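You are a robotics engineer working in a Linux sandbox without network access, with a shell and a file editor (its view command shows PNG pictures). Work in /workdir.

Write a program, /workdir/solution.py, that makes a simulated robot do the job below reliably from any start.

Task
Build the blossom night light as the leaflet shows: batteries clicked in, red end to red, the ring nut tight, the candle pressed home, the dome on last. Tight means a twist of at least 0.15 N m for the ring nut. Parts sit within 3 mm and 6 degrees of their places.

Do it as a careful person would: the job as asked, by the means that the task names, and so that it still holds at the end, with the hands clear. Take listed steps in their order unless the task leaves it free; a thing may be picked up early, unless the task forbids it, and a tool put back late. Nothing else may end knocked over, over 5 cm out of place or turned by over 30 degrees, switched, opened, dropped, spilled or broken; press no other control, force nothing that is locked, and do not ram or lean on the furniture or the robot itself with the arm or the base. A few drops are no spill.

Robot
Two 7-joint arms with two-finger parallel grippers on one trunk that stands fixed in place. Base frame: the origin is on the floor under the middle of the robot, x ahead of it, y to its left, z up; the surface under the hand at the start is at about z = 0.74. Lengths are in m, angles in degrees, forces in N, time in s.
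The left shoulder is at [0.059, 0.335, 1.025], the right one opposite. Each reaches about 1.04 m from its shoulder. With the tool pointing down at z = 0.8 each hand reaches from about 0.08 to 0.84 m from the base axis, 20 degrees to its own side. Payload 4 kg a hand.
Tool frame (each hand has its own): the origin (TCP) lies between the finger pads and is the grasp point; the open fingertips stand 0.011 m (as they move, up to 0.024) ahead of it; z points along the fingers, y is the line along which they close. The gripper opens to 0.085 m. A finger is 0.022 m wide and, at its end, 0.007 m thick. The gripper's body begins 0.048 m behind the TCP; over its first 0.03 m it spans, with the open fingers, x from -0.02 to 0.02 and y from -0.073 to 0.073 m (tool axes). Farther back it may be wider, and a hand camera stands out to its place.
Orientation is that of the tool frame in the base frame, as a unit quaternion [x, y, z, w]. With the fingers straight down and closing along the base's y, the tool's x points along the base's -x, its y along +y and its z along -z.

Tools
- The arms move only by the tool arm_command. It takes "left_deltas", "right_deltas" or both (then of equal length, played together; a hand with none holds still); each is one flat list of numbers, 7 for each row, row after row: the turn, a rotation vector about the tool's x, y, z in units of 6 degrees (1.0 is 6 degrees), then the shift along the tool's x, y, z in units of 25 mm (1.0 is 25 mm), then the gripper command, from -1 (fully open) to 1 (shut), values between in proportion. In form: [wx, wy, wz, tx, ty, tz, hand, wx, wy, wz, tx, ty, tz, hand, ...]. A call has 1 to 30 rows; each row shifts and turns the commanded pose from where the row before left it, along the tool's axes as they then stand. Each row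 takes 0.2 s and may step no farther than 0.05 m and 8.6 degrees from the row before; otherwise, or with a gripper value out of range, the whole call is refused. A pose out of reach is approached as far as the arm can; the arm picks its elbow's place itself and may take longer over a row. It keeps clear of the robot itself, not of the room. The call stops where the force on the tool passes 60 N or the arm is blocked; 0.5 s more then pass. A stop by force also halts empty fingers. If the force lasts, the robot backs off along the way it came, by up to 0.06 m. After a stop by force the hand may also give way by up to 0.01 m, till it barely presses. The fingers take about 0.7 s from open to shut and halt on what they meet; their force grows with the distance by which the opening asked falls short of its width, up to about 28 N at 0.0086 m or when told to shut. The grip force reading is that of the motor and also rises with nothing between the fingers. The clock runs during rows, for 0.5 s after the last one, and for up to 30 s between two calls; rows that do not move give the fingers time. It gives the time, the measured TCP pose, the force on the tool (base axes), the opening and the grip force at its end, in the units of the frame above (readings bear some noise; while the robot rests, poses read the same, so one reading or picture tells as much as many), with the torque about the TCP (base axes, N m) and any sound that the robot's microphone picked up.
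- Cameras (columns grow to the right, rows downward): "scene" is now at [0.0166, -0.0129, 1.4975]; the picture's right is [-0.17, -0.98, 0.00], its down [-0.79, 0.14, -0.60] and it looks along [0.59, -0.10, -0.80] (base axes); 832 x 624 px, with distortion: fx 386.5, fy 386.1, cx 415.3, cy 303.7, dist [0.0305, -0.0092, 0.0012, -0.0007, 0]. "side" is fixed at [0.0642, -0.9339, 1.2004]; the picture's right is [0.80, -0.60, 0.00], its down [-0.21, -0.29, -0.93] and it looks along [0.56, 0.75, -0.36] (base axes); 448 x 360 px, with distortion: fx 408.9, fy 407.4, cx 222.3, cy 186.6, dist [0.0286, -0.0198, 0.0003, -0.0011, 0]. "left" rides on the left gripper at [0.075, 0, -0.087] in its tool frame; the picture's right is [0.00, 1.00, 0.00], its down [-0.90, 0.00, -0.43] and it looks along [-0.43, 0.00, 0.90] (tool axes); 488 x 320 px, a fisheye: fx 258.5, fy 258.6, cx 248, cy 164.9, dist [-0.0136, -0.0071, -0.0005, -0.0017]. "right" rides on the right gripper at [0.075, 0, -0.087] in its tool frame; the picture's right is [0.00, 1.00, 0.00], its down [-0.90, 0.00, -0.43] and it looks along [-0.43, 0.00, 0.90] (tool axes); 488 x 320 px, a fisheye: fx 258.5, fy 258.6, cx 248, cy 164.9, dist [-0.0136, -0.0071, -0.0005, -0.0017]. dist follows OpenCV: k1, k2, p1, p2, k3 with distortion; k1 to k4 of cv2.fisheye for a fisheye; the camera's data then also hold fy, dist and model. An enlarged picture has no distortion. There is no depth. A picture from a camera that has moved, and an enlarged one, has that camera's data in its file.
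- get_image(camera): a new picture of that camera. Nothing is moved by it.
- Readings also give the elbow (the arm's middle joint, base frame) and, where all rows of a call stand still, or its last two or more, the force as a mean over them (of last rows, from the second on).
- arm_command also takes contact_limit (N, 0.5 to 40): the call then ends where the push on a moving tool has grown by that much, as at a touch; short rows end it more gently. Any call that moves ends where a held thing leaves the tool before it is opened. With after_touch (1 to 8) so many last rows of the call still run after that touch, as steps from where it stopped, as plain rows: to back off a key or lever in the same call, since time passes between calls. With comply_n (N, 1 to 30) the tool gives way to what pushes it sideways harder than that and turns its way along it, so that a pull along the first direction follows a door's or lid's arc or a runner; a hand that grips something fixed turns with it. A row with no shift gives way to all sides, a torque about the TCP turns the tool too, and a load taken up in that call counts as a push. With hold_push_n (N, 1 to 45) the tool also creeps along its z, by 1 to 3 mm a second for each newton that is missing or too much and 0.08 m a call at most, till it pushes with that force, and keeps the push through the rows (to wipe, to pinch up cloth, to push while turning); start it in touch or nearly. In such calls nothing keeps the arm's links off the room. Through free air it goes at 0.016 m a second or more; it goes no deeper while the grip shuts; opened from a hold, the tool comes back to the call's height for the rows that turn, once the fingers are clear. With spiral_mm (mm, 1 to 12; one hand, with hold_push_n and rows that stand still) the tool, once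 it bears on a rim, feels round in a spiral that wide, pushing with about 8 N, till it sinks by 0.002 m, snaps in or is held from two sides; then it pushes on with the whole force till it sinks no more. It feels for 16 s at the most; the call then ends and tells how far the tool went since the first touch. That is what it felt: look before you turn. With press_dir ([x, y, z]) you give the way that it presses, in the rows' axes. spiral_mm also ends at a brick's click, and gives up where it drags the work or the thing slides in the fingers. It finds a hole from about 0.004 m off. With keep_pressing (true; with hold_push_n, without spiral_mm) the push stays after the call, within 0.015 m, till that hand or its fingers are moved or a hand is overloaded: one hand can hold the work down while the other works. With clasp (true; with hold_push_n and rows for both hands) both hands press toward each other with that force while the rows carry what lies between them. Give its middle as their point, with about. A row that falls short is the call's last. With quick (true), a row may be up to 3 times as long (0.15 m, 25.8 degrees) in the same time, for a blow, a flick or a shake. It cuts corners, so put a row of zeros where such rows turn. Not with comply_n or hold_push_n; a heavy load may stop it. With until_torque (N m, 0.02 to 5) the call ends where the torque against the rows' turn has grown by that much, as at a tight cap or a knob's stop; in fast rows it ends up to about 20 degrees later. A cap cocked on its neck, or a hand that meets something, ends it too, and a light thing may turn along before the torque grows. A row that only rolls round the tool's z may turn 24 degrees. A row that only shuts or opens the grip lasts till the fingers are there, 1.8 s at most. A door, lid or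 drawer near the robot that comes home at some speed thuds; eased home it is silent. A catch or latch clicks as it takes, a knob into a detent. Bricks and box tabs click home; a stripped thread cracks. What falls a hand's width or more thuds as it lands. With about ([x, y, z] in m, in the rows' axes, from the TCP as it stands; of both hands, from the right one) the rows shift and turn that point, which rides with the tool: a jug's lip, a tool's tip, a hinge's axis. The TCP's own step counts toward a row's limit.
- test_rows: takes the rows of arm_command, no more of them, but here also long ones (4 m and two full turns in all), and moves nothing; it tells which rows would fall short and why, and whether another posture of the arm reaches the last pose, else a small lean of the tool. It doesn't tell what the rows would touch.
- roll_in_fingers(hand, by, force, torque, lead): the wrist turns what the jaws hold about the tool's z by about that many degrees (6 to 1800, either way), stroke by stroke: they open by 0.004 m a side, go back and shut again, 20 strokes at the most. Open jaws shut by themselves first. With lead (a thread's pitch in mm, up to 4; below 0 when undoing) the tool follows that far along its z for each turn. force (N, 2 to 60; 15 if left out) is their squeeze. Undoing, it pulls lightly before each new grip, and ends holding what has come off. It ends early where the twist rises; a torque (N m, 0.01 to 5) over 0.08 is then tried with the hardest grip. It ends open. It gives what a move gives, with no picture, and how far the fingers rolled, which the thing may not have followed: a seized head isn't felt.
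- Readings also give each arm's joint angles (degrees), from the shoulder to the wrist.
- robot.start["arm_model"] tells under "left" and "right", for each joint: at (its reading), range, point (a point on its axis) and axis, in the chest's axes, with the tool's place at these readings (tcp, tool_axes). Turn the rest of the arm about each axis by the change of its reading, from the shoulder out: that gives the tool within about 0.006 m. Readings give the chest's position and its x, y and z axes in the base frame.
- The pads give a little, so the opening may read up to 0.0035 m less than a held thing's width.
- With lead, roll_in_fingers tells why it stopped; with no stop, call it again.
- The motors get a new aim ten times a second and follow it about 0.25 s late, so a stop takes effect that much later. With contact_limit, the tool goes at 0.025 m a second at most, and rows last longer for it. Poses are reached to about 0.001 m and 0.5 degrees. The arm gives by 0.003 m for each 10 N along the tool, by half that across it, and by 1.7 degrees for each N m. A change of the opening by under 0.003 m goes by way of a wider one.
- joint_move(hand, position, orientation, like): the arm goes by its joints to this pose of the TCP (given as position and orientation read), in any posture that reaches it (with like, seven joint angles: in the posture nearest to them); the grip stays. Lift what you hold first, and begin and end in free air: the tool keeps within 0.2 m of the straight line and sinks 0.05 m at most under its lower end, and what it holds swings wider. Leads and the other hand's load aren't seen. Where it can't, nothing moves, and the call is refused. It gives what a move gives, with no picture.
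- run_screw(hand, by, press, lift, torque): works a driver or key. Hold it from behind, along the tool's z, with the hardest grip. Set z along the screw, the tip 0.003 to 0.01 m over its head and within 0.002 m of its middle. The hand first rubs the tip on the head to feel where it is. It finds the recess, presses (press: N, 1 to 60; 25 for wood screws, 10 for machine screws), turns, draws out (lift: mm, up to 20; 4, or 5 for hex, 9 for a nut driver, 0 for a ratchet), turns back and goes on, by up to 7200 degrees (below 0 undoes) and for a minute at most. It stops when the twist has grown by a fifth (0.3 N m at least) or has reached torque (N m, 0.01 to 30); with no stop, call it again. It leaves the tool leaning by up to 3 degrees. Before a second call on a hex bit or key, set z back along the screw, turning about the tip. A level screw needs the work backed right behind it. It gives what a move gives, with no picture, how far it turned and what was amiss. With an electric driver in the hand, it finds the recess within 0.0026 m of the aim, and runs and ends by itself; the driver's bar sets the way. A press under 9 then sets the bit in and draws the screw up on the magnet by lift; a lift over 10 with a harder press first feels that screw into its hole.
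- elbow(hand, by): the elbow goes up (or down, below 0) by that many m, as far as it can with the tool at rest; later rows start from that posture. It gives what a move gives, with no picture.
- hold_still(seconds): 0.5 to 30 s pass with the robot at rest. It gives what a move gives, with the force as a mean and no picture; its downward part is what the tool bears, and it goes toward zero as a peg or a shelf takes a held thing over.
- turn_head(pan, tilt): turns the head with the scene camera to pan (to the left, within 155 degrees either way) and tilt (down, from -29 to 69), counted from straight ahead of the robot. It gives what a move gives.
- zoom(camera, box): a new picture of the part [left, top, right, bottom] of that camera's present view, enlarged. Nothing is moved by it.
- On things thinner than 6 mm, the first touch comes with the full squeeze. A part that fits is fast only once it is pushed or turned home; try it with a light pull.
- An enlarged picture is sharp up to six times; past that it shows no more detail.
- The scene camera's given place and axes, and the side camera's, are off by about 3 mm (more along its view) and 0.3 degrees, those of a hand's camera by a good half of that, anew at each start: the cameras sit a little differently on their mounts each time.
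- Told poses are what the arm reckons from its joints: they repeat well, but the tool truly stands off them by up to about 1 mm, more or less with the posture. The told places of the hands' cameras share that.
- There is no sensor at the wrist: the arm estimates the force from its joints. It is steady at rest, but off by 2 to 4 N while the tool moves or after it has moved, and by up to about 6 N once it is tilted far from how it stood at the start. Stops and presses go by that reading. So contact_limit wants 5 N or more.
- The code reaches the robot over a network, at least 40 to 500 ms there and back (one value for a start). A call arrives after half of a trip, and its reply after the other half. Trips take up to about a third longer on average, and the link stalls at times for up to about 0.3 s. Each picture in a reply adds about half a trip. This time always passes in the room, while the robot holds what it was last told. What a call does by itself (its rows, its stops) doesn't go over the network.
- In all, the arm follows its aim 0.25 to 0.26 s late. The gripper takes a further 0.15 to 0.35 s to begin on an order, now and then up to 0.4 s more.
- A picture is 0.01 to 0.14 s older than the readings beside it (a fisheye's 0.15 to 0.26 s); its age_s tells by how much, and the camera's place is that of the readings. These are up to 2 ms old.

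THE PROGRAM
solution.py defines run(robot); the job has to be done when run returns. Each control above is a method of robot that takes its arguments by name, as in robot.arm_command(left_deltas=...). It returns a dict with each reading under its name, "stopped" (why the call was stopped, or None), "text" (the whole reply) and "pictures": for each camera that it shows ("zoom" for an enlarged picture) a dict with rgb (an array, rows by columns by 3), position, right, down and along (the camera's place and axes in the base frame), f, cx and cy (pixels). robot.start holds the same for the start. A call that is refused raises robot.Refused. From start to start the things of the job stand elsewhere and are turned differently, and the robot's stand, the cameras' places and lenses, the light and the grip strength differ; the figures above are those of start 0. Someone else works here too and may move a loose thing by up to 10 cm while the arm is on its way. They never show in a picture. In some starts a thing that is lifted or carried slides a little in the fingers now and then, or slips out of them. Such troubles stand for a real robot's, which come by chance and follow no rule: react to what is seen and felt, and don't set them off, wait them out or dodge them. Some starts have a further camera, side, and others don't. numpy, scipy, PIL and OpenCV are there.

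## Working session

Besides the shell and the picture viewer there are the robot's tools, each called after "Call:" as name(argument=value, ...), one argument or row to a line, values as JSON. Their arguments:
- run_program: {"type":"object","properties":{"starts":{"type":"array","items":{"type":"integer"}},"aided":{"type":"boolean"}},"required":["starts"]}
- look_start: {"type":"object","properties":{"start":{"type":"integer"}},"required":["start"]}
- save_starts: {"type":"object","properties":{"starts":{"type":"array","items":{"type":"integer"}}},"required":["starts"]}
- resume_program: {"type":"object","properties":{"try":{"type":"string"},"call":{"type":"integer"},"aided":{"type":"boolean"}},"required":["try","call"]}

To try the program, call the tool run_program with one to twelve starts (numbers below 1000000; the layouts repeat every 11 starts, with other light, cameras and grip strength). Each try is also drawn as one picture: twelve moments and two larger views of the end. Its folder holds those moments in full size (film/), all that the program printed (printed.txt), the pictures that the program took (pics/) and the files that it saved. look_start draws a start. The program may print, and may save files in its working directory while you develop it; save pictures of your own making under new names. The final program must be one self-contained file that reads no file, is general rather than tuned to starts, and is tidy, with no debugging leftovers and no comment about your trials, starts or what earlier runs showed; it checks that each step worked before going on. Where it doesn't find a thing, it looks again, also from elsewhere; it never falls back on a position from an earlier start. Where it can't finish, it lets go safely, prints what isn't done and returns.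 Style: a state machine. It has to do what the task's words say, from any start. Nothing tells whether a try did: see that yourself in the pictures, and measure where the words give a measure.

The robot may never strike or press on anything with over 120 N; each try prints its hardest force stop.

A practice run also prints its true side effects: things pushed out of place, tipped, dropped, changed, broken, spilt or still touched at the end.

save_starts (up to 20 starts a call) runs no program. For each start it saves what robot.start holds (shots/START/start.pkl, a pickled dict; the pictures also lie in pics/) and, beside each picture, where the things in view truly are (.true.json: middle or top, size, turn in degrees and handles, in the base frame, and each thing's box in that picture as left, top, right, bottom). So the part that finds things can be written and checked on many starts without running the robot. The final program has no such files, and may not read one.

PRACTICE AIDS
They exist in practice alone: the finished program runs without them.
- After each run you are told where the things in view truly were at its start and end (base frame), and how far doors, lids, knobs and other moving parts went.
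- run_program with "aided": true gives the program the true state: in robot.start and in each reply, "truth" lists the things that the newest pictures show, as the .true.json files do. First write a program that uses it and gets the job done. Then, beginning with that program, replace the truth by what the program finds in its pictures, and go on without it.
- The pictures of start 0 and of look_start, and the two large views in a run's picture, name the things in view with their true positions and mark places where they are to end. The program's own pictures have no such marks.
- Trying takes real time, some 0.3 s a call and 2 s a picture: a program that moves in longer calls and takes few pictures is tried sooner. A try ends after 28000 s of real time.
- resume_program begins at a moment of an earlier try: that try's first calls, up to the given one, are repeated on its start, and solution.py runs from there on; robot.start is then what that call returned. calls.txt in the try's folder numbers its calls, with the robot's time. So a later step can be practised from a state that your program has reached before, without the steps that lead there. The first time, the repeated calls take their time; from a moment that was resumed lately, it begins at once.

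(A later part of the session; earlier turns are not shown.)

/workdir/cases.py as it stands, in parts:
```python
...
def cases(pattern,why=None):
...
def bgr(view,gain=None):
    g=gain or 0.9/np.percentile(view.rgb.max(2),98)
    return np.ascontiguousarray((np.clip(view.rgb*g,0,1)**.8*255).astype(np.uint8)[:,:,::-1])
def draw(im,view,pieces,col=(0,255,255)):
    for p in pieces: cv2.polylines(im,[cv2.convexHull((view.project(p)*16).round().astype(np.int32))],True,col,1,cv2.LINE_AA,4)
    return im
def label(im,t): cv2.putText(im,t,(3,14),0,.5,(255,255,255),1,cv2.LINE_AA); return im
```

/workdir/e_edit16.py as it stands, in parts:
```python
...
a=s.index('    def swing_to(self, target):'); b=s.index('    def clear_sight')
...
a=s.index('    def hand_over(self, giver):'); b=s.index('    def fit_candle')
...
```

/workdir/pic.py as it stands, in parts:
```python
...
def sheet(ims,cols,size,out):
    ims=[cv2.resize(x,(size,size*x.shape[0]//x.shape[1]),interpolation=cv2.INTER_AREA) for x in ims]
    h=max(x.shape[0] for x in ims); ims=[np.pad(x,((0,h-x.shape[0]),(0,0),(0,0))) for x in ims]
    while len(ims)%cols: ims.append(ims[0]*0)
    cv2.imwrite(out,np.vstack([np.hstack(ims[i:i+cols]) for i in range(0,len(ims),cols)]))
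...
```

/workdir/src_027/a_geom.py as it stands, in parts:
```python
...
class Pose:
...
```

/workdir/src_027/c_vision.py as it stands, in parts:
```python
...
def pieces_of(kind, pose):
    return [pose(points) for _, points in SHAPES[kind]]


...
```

```bash
cd /workdir && cat ov.py && grep -n "def table_grid" -A8 src/*.py && grep -n "def table_area" -A14 src/*.py
```

```text
# ---- development overlay
import re as _re, pickle as _pk, time as _time, traceback as _tb
HITCHES = 8
SKIP = {}
_LOG = open('log.txt', 'w', buffering=1)
_S = {'truth': [], 'call': 0, 'pic': 0, 't': 0, 'all': {}}
def log(*a): print(*a, file=_LOG)
def fv(v, k=1000, d=1): return '[' + ' '.join(f'{x*k:.{d}f}' for x in v) + ']'
_NAME = {'pink': 'blossom pick', 'yellow': 'blossom pick', 'leaf': 'leaf pick', 'battery': 'battery', 'nut': 'ring nut', 'candle': 'electric candle', 'deck': 'deck', 'dome': 'dome', 'base': 'lamp base'}
_MID = {'pink': 25.5, 'yellow': 25.5, 'leaf': 22, 'battery': 0, 'nut': 5.5, 'candle': 42.5, 'deck': 11, 'dome': 77.5, 'base': 32}
def versus(kind, pose, truth=None):
    c = pose(Z * _MID[kind] * MM)
    s = f'{kind} {fv(c)} y{pose.yaw:.1f} t{pose.tilt:.1f} h{heading(pose.axis):.0f}'
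    ts = [t for t in (truth or _S['truth']) if t['name'] == _NAME[kind]]
    if ts:
        t = min(ts, key=lambda t: norm(np.array(t['centre']) - c))
        s += f" ERR {fv(c - t['centre'])} true y{t['yaw']:.0f} t{t['tilt']}"
    return s
class Spy:
    def __init__(s, robot): s._r = robot; s.start = robot.start; s.Refused = robot.Refused
    def __getattr__(s, name):
        f = getattr(s._r, name)
        def call(**k):
            r = f(**k); _S['call'] += 1
            if 'truth' in r and r.get('pictures'): _S['truth'] = r['truth']
            if r.get('pictures'):
                _S['pic'] += 1; log(f"  #{_S['call']} pic {k.get('camera')}")
            elif 'time' in r:
                _S['t'] = r['time']
                h = k.get('hand') or ('left' if 'left_deltas' in k else 'right')
                p = Pose(np.array(r[h + '_position']), Rotation.from_quat(r[h + '_orientation']).as_matrix())
                o = {a: b for a, b in k.items() if 'deltas' not in a and a != 'press_dir'}
                n = len(k.get(h + '_deltas', [])) // 7
                extra = ' '.join(l for l in r['text'].split('\n') if (l.split(':')[0].strip() not in r or 'heard' in l or 'out of reach' in l) and l.strip())
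                extra = _re.sub(r'stopped in row (\d+) \(\w+ hand\): ', r'STOP\1 ', extra); extra = _re.sub(r'; the commanded pose (is now the measured one|now lies on[^.]*\.?)', '', extra).replace('the force on the tool changed by as much as was asked', 'touch')[:200]
                o = ' '.join(f'{a[:4]}{b}' for a, b in o.items())
                arm = _S['job'].arms[h == 'right'] if 'job' in _S else None
                log(f"  #{_S['call']} {r['time']:.0f}s {h[0]}{n} {fv(p.p)} f{heading(p.R[:,0]):.0f} l{between(p.axis,-Z):.0f} op{r[h+'_opening']*1000:.1f} F{fv(r[h+'_ft_force'],1,0)} j7 {r[h+'_joint angles'][0]:.0f},{r[h+'_joint angles'][1]:.0f},{r[h+'_joint angles'][6]:.0f}/{arm.side*arm.roll_at(p) if arm else 0:.0f} {o} {extra or r['stopped'] or ''}")
            return r
        return call
def _after(cls, name, report):
    f = getattr(cls, name)
    def g(self, *a, **k):
        t0 = _time.process_time(); r = f(self, *a, **k)
        try: report(self, r, _time.process_time() - t0, *a)
        except Exception: log(_tb.format_exc())
        return r
    setattr(cls, name, g)
def _show(j, p, thing):
    if p is None: return f'NO PLAN {thing.kind} {fv(thing.pose.p)}'
    put = j.frames[p.place.frame] @ p.put
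    return f'plan {thing.kind} {fv(thing.pose.p, d=0)} t{thing.pose.tilt:.0f} {p.arm.name} c{p.cost:.1f} w{p.grasp.width*1000:.0f} take f{heading(p.take.R[:,0]):.0f} l{between(p.take.axis,-Z):.0f} -> {p.place.frame} {p.place.slot or ""} f{heading(put.R[:,0]):.0f} l{between(put.axis,-Z):.0f}'
_DUMP = open('cases.pkl', 'wb')
def _dump(what, **k): _pk.dump(dict(what=what, **k), _DUMP); _DUMP.flush()
def inhand(arm):
    ts = [t for t in _S['truth'] if t['name'] == _NAME[arm.held.kind]]
    if not ts: return ''
    t = min(ts, key=lambda t: norm(np.array(t['centre']) - arm.pose.p))
    return 'TRUEin ' + fv(arm.pose.inverse()(t['centre']))
_look = Camera.look
def _lk(self, *a):
    v = _look(self, *a)
    j = _S['job']; P = lambda p: p and (p.p, p.R); arm = {a.name: a for a in j.arms}.get(self.name)
    v.call = _S['call']
    _dump('view', call=v.call, cam=self.name, pose=P(v.pose), f=v.focal, c=v.centre, balance=self.balance, hidden=v.hidden, truth=_S['truth'], tool=P(v.mount), opening=arm and arm.opening,
          held=arm and arm.held and (arm.held.kind, P(arm.held.pose), arm.held.point, arm.held.width), lamp=P(j.lamp), boards={k: P(p) for k, p in j.boards.items()},
          fitted={k: (t.kind, P(t.pose)) for k, t in j.fitted.items()}, loose=[(t.kind, P(t.pose)) for t in j.loose], why=[f.name for f in _tb.extract_stack()][-6:-1],
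          arms={k: x for k, x in j.readings.items() if k.startswith(('left_', 'right_'))}, point=a[0])
    if self.name == 'scene':
        for t in _S['truth']: _S['all'][(t['name'], *np.round(t['centre'], 2))] = t
    return v
Camera.look = _lk
_ov = Bench.overview
def _ovw(self): _S['all'] = {}; return _ov(self)
Bench.overview = _ovw
_after(Bench, 'survey', lambda j, r, dt, *a: log(f'survey {dt:.0f}s boards', {k: (fv(p.p), round(p.yaw, 1)) for k, p in j.boards.items()}, *['\n   ' + versus(t.kind, t.pose, list(_S['all'].values())) + f' s{t.score:.2f}' for t in j.loose + [Thing('base', j.lamp)]]))
_after(Camera, 'calibrate', lambda c, r, dt, s, *a: log('calib', c.name, fv(c.error.p), fv(np.degrees(cv2.Rodrigues(c.error.R)[0].ravel()), 1, 2), [len(x[1]) for x in s], 'place', fv(r.p), round(r.yaw, 1), 'balance', c.balance))
_after(Bench, 'measure', lambda j, r, dt, arm, t, h: log(f'measure {dt:.0f}s', versus(t.kind, t.pose)))
_after(Bench, 'watch_lamp', lambda j, r, dt, *a: log(f'lamp {dt:.0f}s', versus('base', j.lamp), '|', versus('deck', j.lamp + Z * RIM_TOP) if 'deck' in j.fitted else ''))
_after(Bench, 'glance_at_lamp', lambda j, r, dt, *a: log(f'glance {dt:.0f}s', versus('base', j.lamp)))
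_after(Bench, 'watch_rack', lambda j, r, dt, *a: log('rack', fv(j.boards['rack'].p), round(j.boards['rack'].yaw, 1)))
_after(Bench, 'watch_load', lambda j, r, dt, arm, *a: log(f'load {r is not None}', versus(arm.held.kind, arm.pose @ arm.held.pose), 'in', fv(arm.held.pose(Z * _MID[arm.held.kind] * MM)), fv(arm.held.pose.axis[:2], 57.3), inhand(arm)))
_after(Bench, 'sight_axis', lambda j, r, dt, arm: log('sight', versus(arm.held.kind, arm.pose @ arm.held.pose), fv(arm.held.pose.axis[:2], 57.3), inhand(arm)))
_after(Job, 'plan_for', lambda j, r, dt, t, *a: log(_show(j, r, t), f'{dt:.0f}s'))
_after(Job, 'sits', lambda j, r, dt, v, t, *a: log('sits', r, versus(t.kind, j.lamp @ t.pose)))
_fit = fit
def fit(matches, *a, **k):
    r = _fit(matches, *a, **k)
    if matches[0].pixels >= 96 and _S.get('job') and _S['job'].head and matches[0].view.pose.p[2] < 1.4: log(f'    fit {matches[0].kind} {r[1]:.2f}')
    return r
for _n in ('prepare', 'fit_battery', 'fit_deck', 'fit_nut', 'tighten', 'fit_candle', 'fit_leaf', 'fit_blossom', 'inspect', 'fit_dome', 'recover', 'finish'):
    def _mk(n, f):
        def g(self):
            log(f"=== {n} at {_S['t']:.0f}s call {_S['call']}")
            try: return f(self)
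            except Exception as e:
                log('!!!', repr(e)); 
                if not isinstance(e, Hitch): log(_tb.format_exc())
                raise
        return g
    setattr(Job, _n, _mk(_n, getattr(Job, _n)))
def run(robot):
    j = _S['job'] = Job(Spy(robot))
    j.MAX_HITCHES = HITCHES
    for name, state in SKIP.items(): setattr(j, name, lambda state=state: getattr(State, state))
    j.run()
    print('robot time', round(_S['t']), 'calls', _S['call'], 'pics', _S['pic'])
src/d_find.py:170:def table_grid(step):
src/d_find.py-171-    """Points on the part of the table where things can be."""
src/d_find.py-172-    return vec(*itertools.product(np.arange(0.3, 0.85, step), np.arange(-0.5, 0.46, step), [TABLE]))
src/d_find.py-173-
src/d_find.py-174-
src/d_find.py-175-def table_area(view):
src/d_find.py-176-    """The pixels of an overhead map that show the table and what stands on it."""
src/d_find.py-177-    grey = cv2.morphologyEx((view.mask('grey') > 0.5).astype(np.uint8), cv2.MORPH_OPEN, np.ones((9, 9)))
src/d_find.py-178-    contours, _ = cv2.findContours(grey, cv2.RETR_EXTERNAL, cv2.CHAIN_APPROX_SIMPLE)
src/d_find.py:175:def table_area(view):
src/d_find.py-176-    """The pixels of an overhead map that show the table and what stands on it."""
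src/d_find.py-177-    grey = cv2.morphologyEx((view.mask('grey') > 0.5).astype(np.uint8), cv2.MORPH_OPEN, np.ones((9, 9)))
src/d_find.py-178-    contours, _ = cv2.findContours(grey, cv2.RETR_EXTERNAL, cv2.CHAIN_APPROX_SIMPLE)
src/d_find.py-179-    area = np.zeros_like(grey)
src/d_find.py-180-    cv2.fillConvexPoly(area, cv2.convexHull(max(contours, key=cv2.contourArea)), 1)
src/d_find.py-181-    return area > 0
src/d_find.py-182-
src/d_find.py-183-
src/d_find.py-184-def find_leaflet(view, table):
src/d_find.py-185-    paper = cv2.morphologyEx((blur(view.mask('paper'), 2) > 0.6).astype(np.uint8) * table, cv2.MORPH_OPEN,
src/d_find.py-186-                             np.ones((13, 13)))
src/d_find.py-187-    contours, _ = cv2.findContours(paper, cv2.RETR_EXTERNAL, cv2.CHAIN_APPROX_NONE)
src/d_find.py-188-    if not contours or cv2.contourArea(cv2.convexHull(max(contours, key=cv2.contourArea))) < 20000:
src/d_find.py-189-        return None
```

```bash
cd /workdir && echo "glances per run:"; for d in runs/028_* runs/029_*; do echo -n "$(basename $d):$(grep -c '^glance' $d/log.txt) "; done; echo; echo "hitches:"; grep -h '!!!' runs/02[89]_*/log.txt | sort | uniq -c | sort -rn; grep -h '^glance' runs/02[89]_*/log.txt | wc -l; grep -n '=== fit_battery\|=== recover\|!!!' runs/029_start100/log.txt | head -20
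```

```text
glances per run:
028_start79:2 028_start80:3 028_start81:2 028_start82:2 028_start83:2 028_start84:2 028_start85:2 028_start86:2 028_start87:3 028_start88:2 028_start89:3 028_start90:2 029_start100:2 029_start101:2 029_start102:2 029_start91:2 029_start92:2 029_start93:2 029_start94:2 029_start95:2 029_start96:2 029_start97:1 029_start98:2 029_start99:2 
hitches:
      9 !!! Hitch('no pink is to be seen')
      4 !!! Hitch('the fingers did not close on the yellow')
      3 !!! Hitch('the yellow left the fingers')
      2 !!! Hitch('the pink left the fingers')
      2 !!! Hitch('the lamp is not where it was')
      2 !!! Hitch('the fingers did not close on the pink')
      2 !!! Hitch('the fingers did not close on the nut')
      2 !!! Hitch('the fingers did not close on the leaf')
      2 !!! Hitch('the fingers did not close on the battery')
      2 !!! Hitch('the battery does not click in')
      1 !!! Hitch('the leaf left the fingers')
      1 !!! Hitch('the fingers did not close on the deck')
      1 !!! Hitch('the dome does not go down')
      1 !!! Hitch('the deck left the fingers')
      1 !!! Hitch('the battery met something on its way down')
      1 !!! Hitch('the battery left the fingers')
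50
79:=== fit_battery at 56s call 30
112:=== fit_battery at 96s call 47
172:!!! Hitch('the battery does not click in')
173:=== recover at 153s call 79
198:=== fit_battery at 164s call 89
237:!!! Hitch('the battery does not click in')
238:=== recover at 217s call 112
290:=== fit_battery at 254s call 134
323:=== fit_battery at 294s call 151
```

```bash
cd /workdir && sed -n 112,172p runs/029_start100/log.txt | cut -c1-190
```

```text
=== fit_battery at 96s call 47
plan battery [379 282 747] t90 left c3.5 w14 take f-97 l8 -> lamp ('battery', 1) f-180 l14 0s
  #48 101s l10 [376.6 275.2 828.4] f-26 l8 op85.1 F[1 -0 -0] j7 49,29,35/-32  
  #49 pic left
  #50 104s l6 [378.4 275.1 827.4] f-96 l8 op85.1 F[2 0 -0] j7 12,25,61/37  
  #51 pic left
    fit battery 0.89
    fit battery 0.90
measure 0s battery [379.9 282.8 747.2] y85.7 t90.0 h86
plan battery [380 283 747] t90 left c4.1 w14 take f-94 l8 -> lamp ('battery', 1) f-180 l14 0s
  #52 106s l4 [379.7 280.5 802.2] f-95 l8 op27.9 F[1 1 -1] j7 12,28,59/32  
  #53 109s l2 [379.8 280.6 766.7] f-94 l8 op27.9 F[1 1 0] j7 16,34,54/21 cont8 
  #54 110s l1 [379.9 280.5 767.1] f-94 l8 op14.1 F[1 1 0] j7 16,34,54/22  
  #55 pic left
    fit battery 0.87
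load True battery [380.0 282.5 747.2] y30.1 t89.7 h85 in [0.9 0.2 20.0] [-56.7 -0.7] 
  #56 113s l5 [379.8 280.4 812.0] f-94 l8 op14.1 F[-0 1 -2] j7 13,27,58/32  
  #57 117s l19 [582.7 -82.8 841.1] f-179 l14 op14.1 F[1 -1 -0] j7 37,65,122/123  
  #58 pic left
    fit base 0.98
    fit base marks 0.80
lamp 0s base [583.5 -43.1 772.0] y-88.5 t0.0 h0 | 
  #59 pic left
    fit battery 0.75
load True battery [589.0 -78.3 821.7] y93.7 t90.3 h2 in [-3.7 0.2 20.6] [-56.7 -0.8] 
  #60 121s l3 [577.9 -83.4 796.4] f-180 l14 op14.1 F[1 0 0] j7 37,67,120/121 cont10 
  #61 123s l7 [578.8 -83.4 789.9] f-180 l14 op14.1 F[-0 -0 -0] j7 37,67,120/121 cont12 stopped in row 6 (left hand): the force on the tool changed by as much as was asked; the commanded pose
  #62 126s l8 [580.3 -83.4 780.8] f-179 l15 op14.1 F[-3 5 18] j7 37,68,119/120 hold20 
  #63 128s l5 [577.7 -82.5 805.1] f-179 l15 op14.1 F[0 0 0] j7 38,66,120/121  
  #64 130s l4 [577.5 -84.7 840.7] f-179 l15 op14.1 F[1 1 -0] j7 38,64,122/123  
  #65 pic left
    fit base 0.98
    fit base marks 0.74
lamp 0s base [580.7 -43.7 772.0] y-89.1 t0.0 h0 | 
  #66 pic left
    fit battery 0.76
load True battery [585.6 -79.9 823.5] y155.2 t111.0 h6 in [-5.6 0.7 18.7] [-49.8 -1.0] 
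  #67 133s l6 [567.4 -83.7 833.7] f175 l32 op14.1 F[1 -0 -0] j7 46,54,98/95  
  #68 pic left
    fit base 0.97
    fit base marks 0.78
lamp 0s base [580.7 -44.1 772.0] y-90.7 t0.0 h0 | 
  #69 pic left
    fit battery 0.83
load True battery [580.7 -80.0 819.0] y90.4 t90.0 h1 in [-4.2 0.4 19.7] [-49.9 -1.0] 
  #70 137s l3 [567.0 -83.0 791.4] f174 l32 op14.1 F[-0 0 -1] j7 46,57,95/91 cont10 
  #71 138s l6 [567.1 -83.1 789.8] f174 l32 op14.1 F[0 -0 0] j7 46,57,95/91 cont12 stopped in row 5 (left hand): the force on the tool changed by as much as was asked; the commanded pose now 
  #72 140s l5 [566.6 -82.6 831.0] f174 l32 op14.1 F[1 0 -1] j7 46,54,98/95  
  #73 142s l3 [566.5 -84.5 834.7] f174 l32 op14.1 F[0 0 -0] j7 46,54,98/95  
  #74 pic left
    fit base 0.97
    fit base marks 0.75
lamp 0s base [580.7 -44.0 772.0] y-90.1 t0.0 h0 | 
  #75 pic left
    fit battery 0.94
load True battery [579.6 -81.2 820.2] y62.0 t83.9 h-2 in [-4.0 0.2 19.4] [-52.6 -0.6] 
  #76 146s l3 [570.3 -83.3 793.9] f175 l26 op14.1 F[1 0 -2] j7 43,59,103/101 cont10 
  #77 148s l7 [570.7 -84.0 784.7] f175 l26 op14.1 F[1 0 -3] j7 43,60,104/102 cont12 stopped in row 7 (left hand): the force on the tool changed by as much as was asked; the commanded pose no
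  #78 151s l8 [571.7 -84.7 781.9] f176 l26 op14.1 F[-2 4 20] j7 43,60,103/101 hold20 
  #79 153s l5 [570.0 -83.5 805.3] f176 l26 op14.1 F[2 -1 -2] j7 42,58,105/103  
!!! Hitch('the battery does not click in')
```

```bash
cd /workdir && cat t_show.py | head -40; cat cases.py | head -50; cat src/c_vision.py
```

```text
from cases import *
"""t_show.py out cols size run:call ... : draws true base + held part"""
ims=[];run=None;allc={}
for a in sys.argv[4:]:
    if ':' in a: run,a=a.split(':')
    if run not in allc: allc[run]={c.call:c for c in cases(run)}
    c=allc[run][int(a)]; v=c.view; im=bgr(v)
    if os.environ.get('D'):
        b=c.bench()
        draw(im,v,v.hidden,(255,0,0))
        if 'deck' in b.fitted: draw(im,v,pieces_of('deck marks',b.lamp+Z*RIM_TOP))
        else: draw(im,v,pieces_of('base',b.lamp))
    ims.append(label(im,c.tag))
sheet(ims,int(sys.argv[2]),int(sys.argv[3]),sys.argv[1])
import pickle,build,sys,time,glob,os
exec(build.source())
from pic import path,sheet
np.set_printoptions(precision=2,suppress=True,linewidth=160)
NAME = {'pink': 'blossom pick', 'yellow': 'blossom pick', 'leaf': 'leaf pick', 'battery': 'battery', 'nut': 'ring nut', 'candle': 'electric candle', 'deck': 'deck', 'dome': 'dome', 'base': 'lamp base'}
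MID = {'pink': 25.5, 'yellow': 25.5, 'leaf': 22, 'battery': 0, 'nut': 5.5, 'candle': 42.5, 'deck': 11, 'dome': 77.5, 'base': 32}
def fv(v, k=1000, d=1): return '[' + ' '.join(f'{x*k:.{d}f}' for x in v) + ']'
class Case:
    def __init__(s,run,d): s.__dict__.update(d); s.run=run; s.d=d; s.tool=Pose(*d['tool']); s.lamp=d['lamp'] and Pose(*d['lamp'])
    @property
    def view(s):
        rgb=cv2.imread(path(s.run,s.call))[:,:,::-1]
        v=View(np.maximum(rgb,1).astype(np.float32)/255/s.balance,Pose(*s.pose),s.f,s.c)
        v.hidden=[s.tool(p) for p in finger_pieces(s.opening+(2*MM if s.held else 0))] if s.cam!='scene' else s.hidden
        return v
    def true(s,kind,near=None):
        ts=[t for t in s.truth if t['name']==NAME[kind]]
        if not ts: return None
        return min(ts,key=lambda t:norm(np.array(t['centre'])-(s.point if near is None else near)))
    def truepose(s,kind,near=None):
        t=s.true(kind,near)
        if t is None: return None
        c=np.array(t['centre'])
        if kind=='battery': return Pose(c,turn(Z,t['yaw']+90+180*(t['tilt']>90))@turn(Y,90))
        return upright(c-Z*MID[kind]*MM,t['yaw'])
    def bench(s):
        b=Bench.__new__(Job); b.dome_taken=False; b.lamp=s.lamp; b.boards={k:Pose(*p) for k,p in s.boards.items()}
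        b.fitted={k:Thing(t[0],Pose(*t[1])) for k,t in s.fitted.items()}; b.loose=[Thing(k,Pose(*p)) for k,p in s.loose]; return b
    @property
    def tag(s): return f'{s.run[1:3]}s{s.run[9:]}#{s.call}'
def cases(pattern,why=None):
    out=[]
    for r in sorted(glob.glob('/workdir/runs/'+pattern)):
        if not os.path.exists(r+'/cases.pkl'): continue
        f=open(r+'/cases.pkl','rb')
        while True:
            try: d=pickle.load(f)
            except Exception: break
            c=Case(os.path.basename(r),d)
            if why is None or why in c.why: out.append(c)
    return out
def bgr(view,gain=None):
    g=gain or 0.9/np.percentile(view.rgb.max(2),98)
    return np.ascontiguousarray((np.clip(view.rgb*g,0,1)**.8*255).astype(np.uint8)[:,:,::-1])
def draw(im,view,pieces,col=(0,255,255)):
    for p in pieces: cv2.polylines(im,[cv2.convexHull((view.project(p)*16).round().astype(np.int32))],True,col,1,cv2.LINE_AA,4)
    return im
def label(im,t): cv2.putText(im,t,(3,14),0,.5,(255,255,255),1,cv2.LINE_AA); return im
# ------------------------------------------------------------------------------------------------------ vision

# Hue and saturation ranges, in a picture balanced so that the table is grey.
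COLOURS = {
    'pink': (-34, -2, 0.22, 0.75), 'red': (-4, 9, 0.52, 2), 'walnut': (9, 25, 0.24, 0.92), 'pine': (25, 35, 0.26, 0.57),
    'gold': (34, 52, 0.47, 2), 'lime': (56, 125, 0.14, 2), 'green': (70, 125, 0.22, 2), 'cream': (18, 52, 0.1, 0.34),
    'flame': (28, 44, 0.57, 2), 'paper': (-40, 45, 0.045, 0.16), 'wood': (-15, 26, 0.11, 0.92),
}
GOLDEN = {'gold', 'brass', 'flame'}


def ramp(value, width):
    return np.clip(value / width + 0.5, 0, 1)


def blur(image, sigma):
    return cv2.GaussianBlur(image, (0, 0), sigma)


class View:
    """A colour-balanced picture without distortion. Its pose has x to the right, y down and z along the view."""

    def __init__(self, rgb, pose, focal, centre):
        self.rgb, self.pose, self.focal, self.centre = rgb, pose, focal, np.asarray(centre, float)
        self.size = rgb.shape[1::-1]
        self.masks = {}
        self.hidden = []

    @property
    def matrix(self):
        return vec([self.focal, 0, self.centre[0]], [0, self.focal, self.centre[1]], [0, 0, 1]) @ self.pose.R.T

    def project(self, points):
        local = (np.asarray(points) - self.pose.p) @ self.pose.R
        return self.focal * local[..., :2] / np.maximum(local[..., 2:], MM) + self.centre

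    def ray(self, pixel):
        return unit(self.pose.R @ vec(*(np.asarray(pixel) - self.centre), self.focal))

    def at_height(self, pixel, height):
        ray = self.ray(pixel)
        return self.pose.p + ray * (height - self.pose.p[2]) / ray[2]

    def shows(self, points, margin=0):
        pixels = self.project(points)
        return np.all((pixels > margin) & (pixels < np.array(self.size) - margin), axis=-1)

    def redrawn(self, rotation, focal, centre, size):
        """The same picture as another camera at the same place would take it; black where nothing is seen."""
        other = View(np.zeros((size[1], size[0], 3), np.float32), Pose(self.pose.p, rotation), focal, centre)
        source = blur(self.rgb, 0.5 * self.focal / focal) if self.focal > 1.3 * focal else self.rgb
        other.hidden = self.hidden
        other.rgb = cv2.warpPerspective(source, other.matrix @ np.linalg.inv(self.matrix), tuple(size))
        return other

    def patch(self, point, radius, pixels):
        """A square view aimed at a point."""
        sight = point - self.pose.p
        return self.redrawn(swing(self.pose.axis, sight) @ self.pose.R, pixels / 2 * norm(sight) / radius,
                            [(pixels - 1) / 2] * 2, (pixels, pixels))

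    def overhead(self, middle, half, step):
        """The level plane through a point as a map with x up and y to the left."""
        size = (int(2 * half[1] / step), int(2 * half[0] / step))
        offset = (middle - self.pose.p) / step
        centre = (np.array(size) - 1) / 2 + vec(offset[1], offset[0])
        return self.redrawn(np.column_stack([-Y, -X, -Z]), -offset[2], centre, size)

    def mask(self, colour):
        """How well each pixel fits a colour, from 0 to 1."""
        if not self.masks:
            hue, saturation, value = cv2.split(cv2.cvtColor(blur(self.rgb, 0.7), cv2.COLOR_RGB2HSV))
            seen = cv2.erode((self.rgb.max(2) > 0).astype(np.float32), np.ones((5, 5)))
            self.masks = {'hue': (hue + 90) % 360 - 90, 'saturation': saturation * value / (value + 0.004),
                          'value': value, 'seen': seen}
        if colour not in self.masks:
            self.masks[colour] = self.classify(colour).astype(np.float32) * self.masks['seen']
        return self.masks[colour]

    def classify(self, colour):
        hue, saturation, value = (self.masks[name] for name in ('hue', 'saturation', 'value'))
        if colour == 'grey':
            return ramp(0.09 - saturation, 0.04) * (1 - self.mask('dark'))
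        if colour == 'slate':
            return ramp(0.085 - saturation, 0.04)
        if colour == 'dark':
            return ramp(0.5 - self.shade(40 * MM), 0.15) * ramp(0.35 - saturation, 0.15)
        if colour == 'pit':
            return ramp(0.68 - self.shade(9 * MM), 0.25)
        if colour == 'brass':
            glare = ramp(value - max(0.93, 1.4 * np.median(value)), 0.06) * ((saturation < 0.12) | (abs(hue - 45) < 20))
            return np.maximum(self.mask('gold'), glare)
        low, high, pale, vivid = COLOURS[colour]
        softness = min(0.07, pale)
        if colour == 'green':
            # A pick's green is deeper or bluer than the deck's, which turns yellower where shade deepens it.
            pale = np.maximum(0.48 - 0.02 * (hue - 80), pale)
        if colour == 'pink':
            # Light from the deck warms the petals of a pick that lies on it.
            high += 8 * ramp(saturation - 0.3, 0.1)
        in_hue = ramp(np.minimum(hue - low, high - hue), 3)
        return in_hue * ramp(np.minimum(saturation - pale, vivid - saturation), softness)

    def shade(self, width):
        """Each pixel's brightness as a share of that around it, for dark spots up to a width."""
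        size = int(width * self.focal * max(-self.pose.axis[2], 0.6) / max(self.pose.p[2] - TABLE - 0.03, 0.08)) | 1
        value = self.masks['value']
        return value / (cv2.morphologyEx(blur(value, 1), cv2.MORPH_CLOSE, np.ones((size, size))) + 1e-3)

    def blobs(self, colour, least, most, skip=None):
        """Pixel centres of the patches of a colour whose area on the table is in a range (mm²), largest first."""
        mask = (self.mask(colour) > 0.5) & ~self.outline(self.hidden)
        mask = cv2.morphologyEx((mask if skip is None else mask & ~skip).astype(np.uint8), cv2.MORPH_CLOSE,
                                np.ones((3, 3)))
        _, _, stats, centres = cv2.connectedComponentsWithStats(mask)
        areas = stats[1:, cv2.CC_STAT_AREA] * ((self.pose.p[2] - TABLE) / self.focal / MM) ** 2
        return [centres[i + 1] for i in np.argsort(-areas) if least <= areas[i] <= most]

    def outline(self, pieces, grow=0):
        """The pixels covered by convex pieces, each given as points in the room."""
        canvas = np.zeros(self.size[::-1], np.uint8)
        for points in pieces:
            cv2.fillConvexPoly(canvas, cv2.convexHull(self.project(points).round().astype(np.int32)), 1)
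        return cv2.dilate(canvas, np.ones((2 * grow + 1,) * 2)) > 0


def pieces_of(kind, pose):
    return [pose(points) for _, points in SHAPES[kind]]


def hull_of(kind, pose, like=None):
    """The pieces of a thing, or only those that may be taken for some colour, made a little larger."""
    return [np.vstack([pose(points) + d * 2 * MM for d in (X, -X, Y, -Y)])
            for colour, points in SHAPES[kind] if like in (None, colour) or {like, colour} <= GOLDEN]


def stitched(views):
    """One overhead map of the table from several views out of the same place."""
    maps = [view.overhead(vec(0.63, -0.05, TABLE), (0.45, 0.68), MM) for view in views]
    for other in maps[1:]:
        seen = cv2.erode((other.rgb.max(2) > 0).astype(np.uint8), np.ones((5, 5))) > 0
        maps[0].rgb[seen] = other.rgb[seen]
    return maps[0]


def filled(mask, gap):
    """A soft mask with its narrow gaps and its holes closed."""
    disc = cv2.getStructuringElement(cv2.MORPH_ELLIPSE, (gap, gap))
    solid = ndimage.binary_fill_holes(cv2.morphologyEx((mask > 0.5).astype(np.uint8), cv2.MORPH_CLOSE, disc))
    return np.maximum(mask, cv2.erode(solid.astype(np.float32), np.ones((3, 3))))


class Match:
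    """Compares the drawing of a kind of thing, or of a list of pieces, with the colours in one view. It ignores what
    hidden pieces cover and, where other things are behind it, their colours."""

    def __init__(self, kind, view, pose, margin=12 * MM, pixels=96, hidden=(), behind=()):
        self.pieces = SHAPES[kind] if isinstance(kind, str) else kind
        self.colours = sorted({colour for colour, _ in self.pieces})
        self.points = np.vstack([points for _, points in self.pieces])
        self.ends = np.cumsum([0] + [len(points) for _, points in self.pieces])
        self.middles = np.array([points.mean(0) for _, points in self.pieces])
        middle = (self.points.min(0) + self.points.max(0)) / 2
        radius = np.linalg.norm(self.points - middle, axis=1).max() + margin
        self.view = view.patch(pose(middle), radius, 2 * pixels)
        self.step = radius / pixels * 2
        self.kind, self.pixels = kind, pixels
        masks = [self.view.mask(colour) for colour in self.colours]
        if kind not in ('nut', 'dome'):
            open_work = ('green', 'pit', 'wood') if kind == 'lamp' else ('green', 'pit')
            masks = [mask if colour in open_work else filled(mask, 7) for colour, mask in zip(self.colours, masks)]
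        seen = self.view.mask('seen') * ~self.view.outline([*hidden, *view.hidden], 2)
        alike = [[piece for thing in behind for piece in hull_of(thing.kind, thing.pose, colour)]
                 for colour in self.colours]
        self.seen = self.shrink(np.dstack([seen * ~self.view.outline(pieces, 2) for pieces in alike]))
        self.observed = self.shrink(np.dstack(masks)) * self.seen

    def shrink(self, image):
        small = cv2.resize(image.astype(np.float32), (self.pixels,) * 2, interpolation=cv2.INTER_AREA)
        return small.reshape(self.pixels, self.pixels, -1)

    def draw(self, pose):
        corners = (self.view.project(pose(self.points)) * 16).round().clip(-1e6, 1e6).astype(np.int32)
        canvas = np.zeros((2 * self.pixels, 2 * self.pixels, len(self.colours)), np.uint8)
        for i in np.argsort(-np.linalg.norm(pose(self.middles) - self.view.pose.p, axis=1)):
            paint = [255 * (colour == self.pieces[i][0]) for colour in self.colours]
            cv2.fillConvexPoly(canvas, cv2.convexHull(corners[self.ends[i]:self.ends[i + 1]]), paint, cv2.LINE_8, 4)
        return self.shrink(canvas) / 255 * self.seen

    def misfit(self, pose, sigma):
        return blur(self.draw(pose) - self.observed, sigma).ravel()

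    def doubt(self, pose, sigma):
        """The misfit that is to be expected from an outline that is off by a third of a millimetre."""
        edges = np.gradient(blur(self.draw(pose), sigma), axis=(0, 1))
        return norm(np.ravel(edges)) * 0.25 * MM / self.step

    def score(self, pose):
        """1 where the drawing covers its colours and nothing else, 0 where it is beside them."""
        drawn = self.draw(pose)
        near = cv2.dilate(drawn.max(2), np.ones((7, 7)))[..., None]
        return float(np.minimum(drawn, self.observed).sum() / (np.maximum(drawn, self.observed * near).sum() + 1))


def shifts(*directions):
    """Freedoms of a fit: shifts, each as long as it is uncertain."""
    return [(np.asarray(d, float), np.zeros(3)) for d in directions]


def turns(*axes):
    """Freedoms of a fit: turns about axes, each as long (degrees) as it is uncertain."""
    return [(np.zeros(3), np.radians(a)) for a in axes]


def fit(matches, pose, freedoms, pivot=None, sigmas=(4, 4, 2, 2, 1, 1, 1)):
    """Moves a pose within its freedoms until its drawing lies on the pictures. Returns the pose and its score."""
    moves, spins = (np.array(part) for part in zip(*freedoms))
    pivot = pose.p if pivot is None else pivot
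    lever = np.linalg.norm(pose(matches[0].points) - pivot, axis=1).max()
    probes = matches[0].step / (np.linalg.norm(moves, axis=1) + lever * np.linalg.norm(spins, axis=1))

    def moved(amounts):
        return pose.turned(cv2.Rodrigues(amounts @ spins)[0], pivot) + amounts @ moves

    def misfit(amounts, sigma):
        return np.concatenate([match.misfit(moved(amounts), sigma) for match in matches] + [doubt * amounts])

    amounts = np.zeros(len(freedoms))
    for sigma in sigmas:
        doubt = max(match.doubt(moved(amounts), sigma) for match in matches) + 0.1
        error = misfit(amounts, sigma)
        slopes = np.array([(misfit(amounts + probe, sigma) - misfit(amounts - probe, sigma)) / (2 * probe.sum())
                           for probe in np.diag(probes * max(0.6, sigma / 2))])
        step = -np.linalg.solve(slopes @ slopes.T, slopes @ error)
        amounts = min((amounts + k * step for k in (0, 0.5, 1, 1.7)), key=lambda a: norm(misfit(a, sigma)))
    return moved(amounts), float(np.mean([match.score(moved(amounts)) for match in matches]))


def sliding(reach=20 * MM, yaw=0):
    """Freedoms of a thing that stays on its support."""
    return shifts(X * reach, Y * reach) + (turns(Z * yaw) if yaw else [])
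```

```bash
cd /workdir && cat > t_bat.py <<'E'
from cases import *
cs={c.call:c for c in cases('029_start100')}
ims=[]
for n in (55,59,66,69):
    c=cs[n]; v=c.view; im=bgr(v)
    held=Pose(*c.held[1]); pose=c.tool@held
    ims.append(label(im.copy(),c.tag))
    draw(im,v,pieces_of('battery',pose)); draw(im,v,v.hidden,(255,0,0))
    ims.append(label(im,c.tag))
sheet(ims,4,380,'v/a.png')
E
OMP_NUM_THREADS=1 python3 t_bat.py; grep -n "'battery'" src/b_shapes.py; grep -n "base marks" -A4 src/b_shapes.py | head -20
```

```text
69:    'battery': [('dark', lathe((-25.3, 7.2), (8.7, 7.2), sides=12)), ('red', lathe((8.7, 7.2), (23.6, 7.2), sides=12))],
76:    'base marks': [('red', block((x - 10, x + 10), (25.7, 28.1), (16, 26.3))) for x in (-36, 36)]
77-    + [('slate', block((x - 10, x + 10), (-26, 25), (14,))) for x in (-36, 36)],
78-    'lamp': [('wood', lathe((0, 90), (30, 90), sides=48)), ('lime', lathe((30, 75), (40, 75), sides=48))],
79-    'lamp marks': [(colour, points + Z * RIM_TOP) for colour, points in DECK_MARKS],
80-    'post': [('gold', lathe((14, 10), (64, 10))), ('gold', lathe((14, 4), (43, 4), at=(0, -30)))],
```

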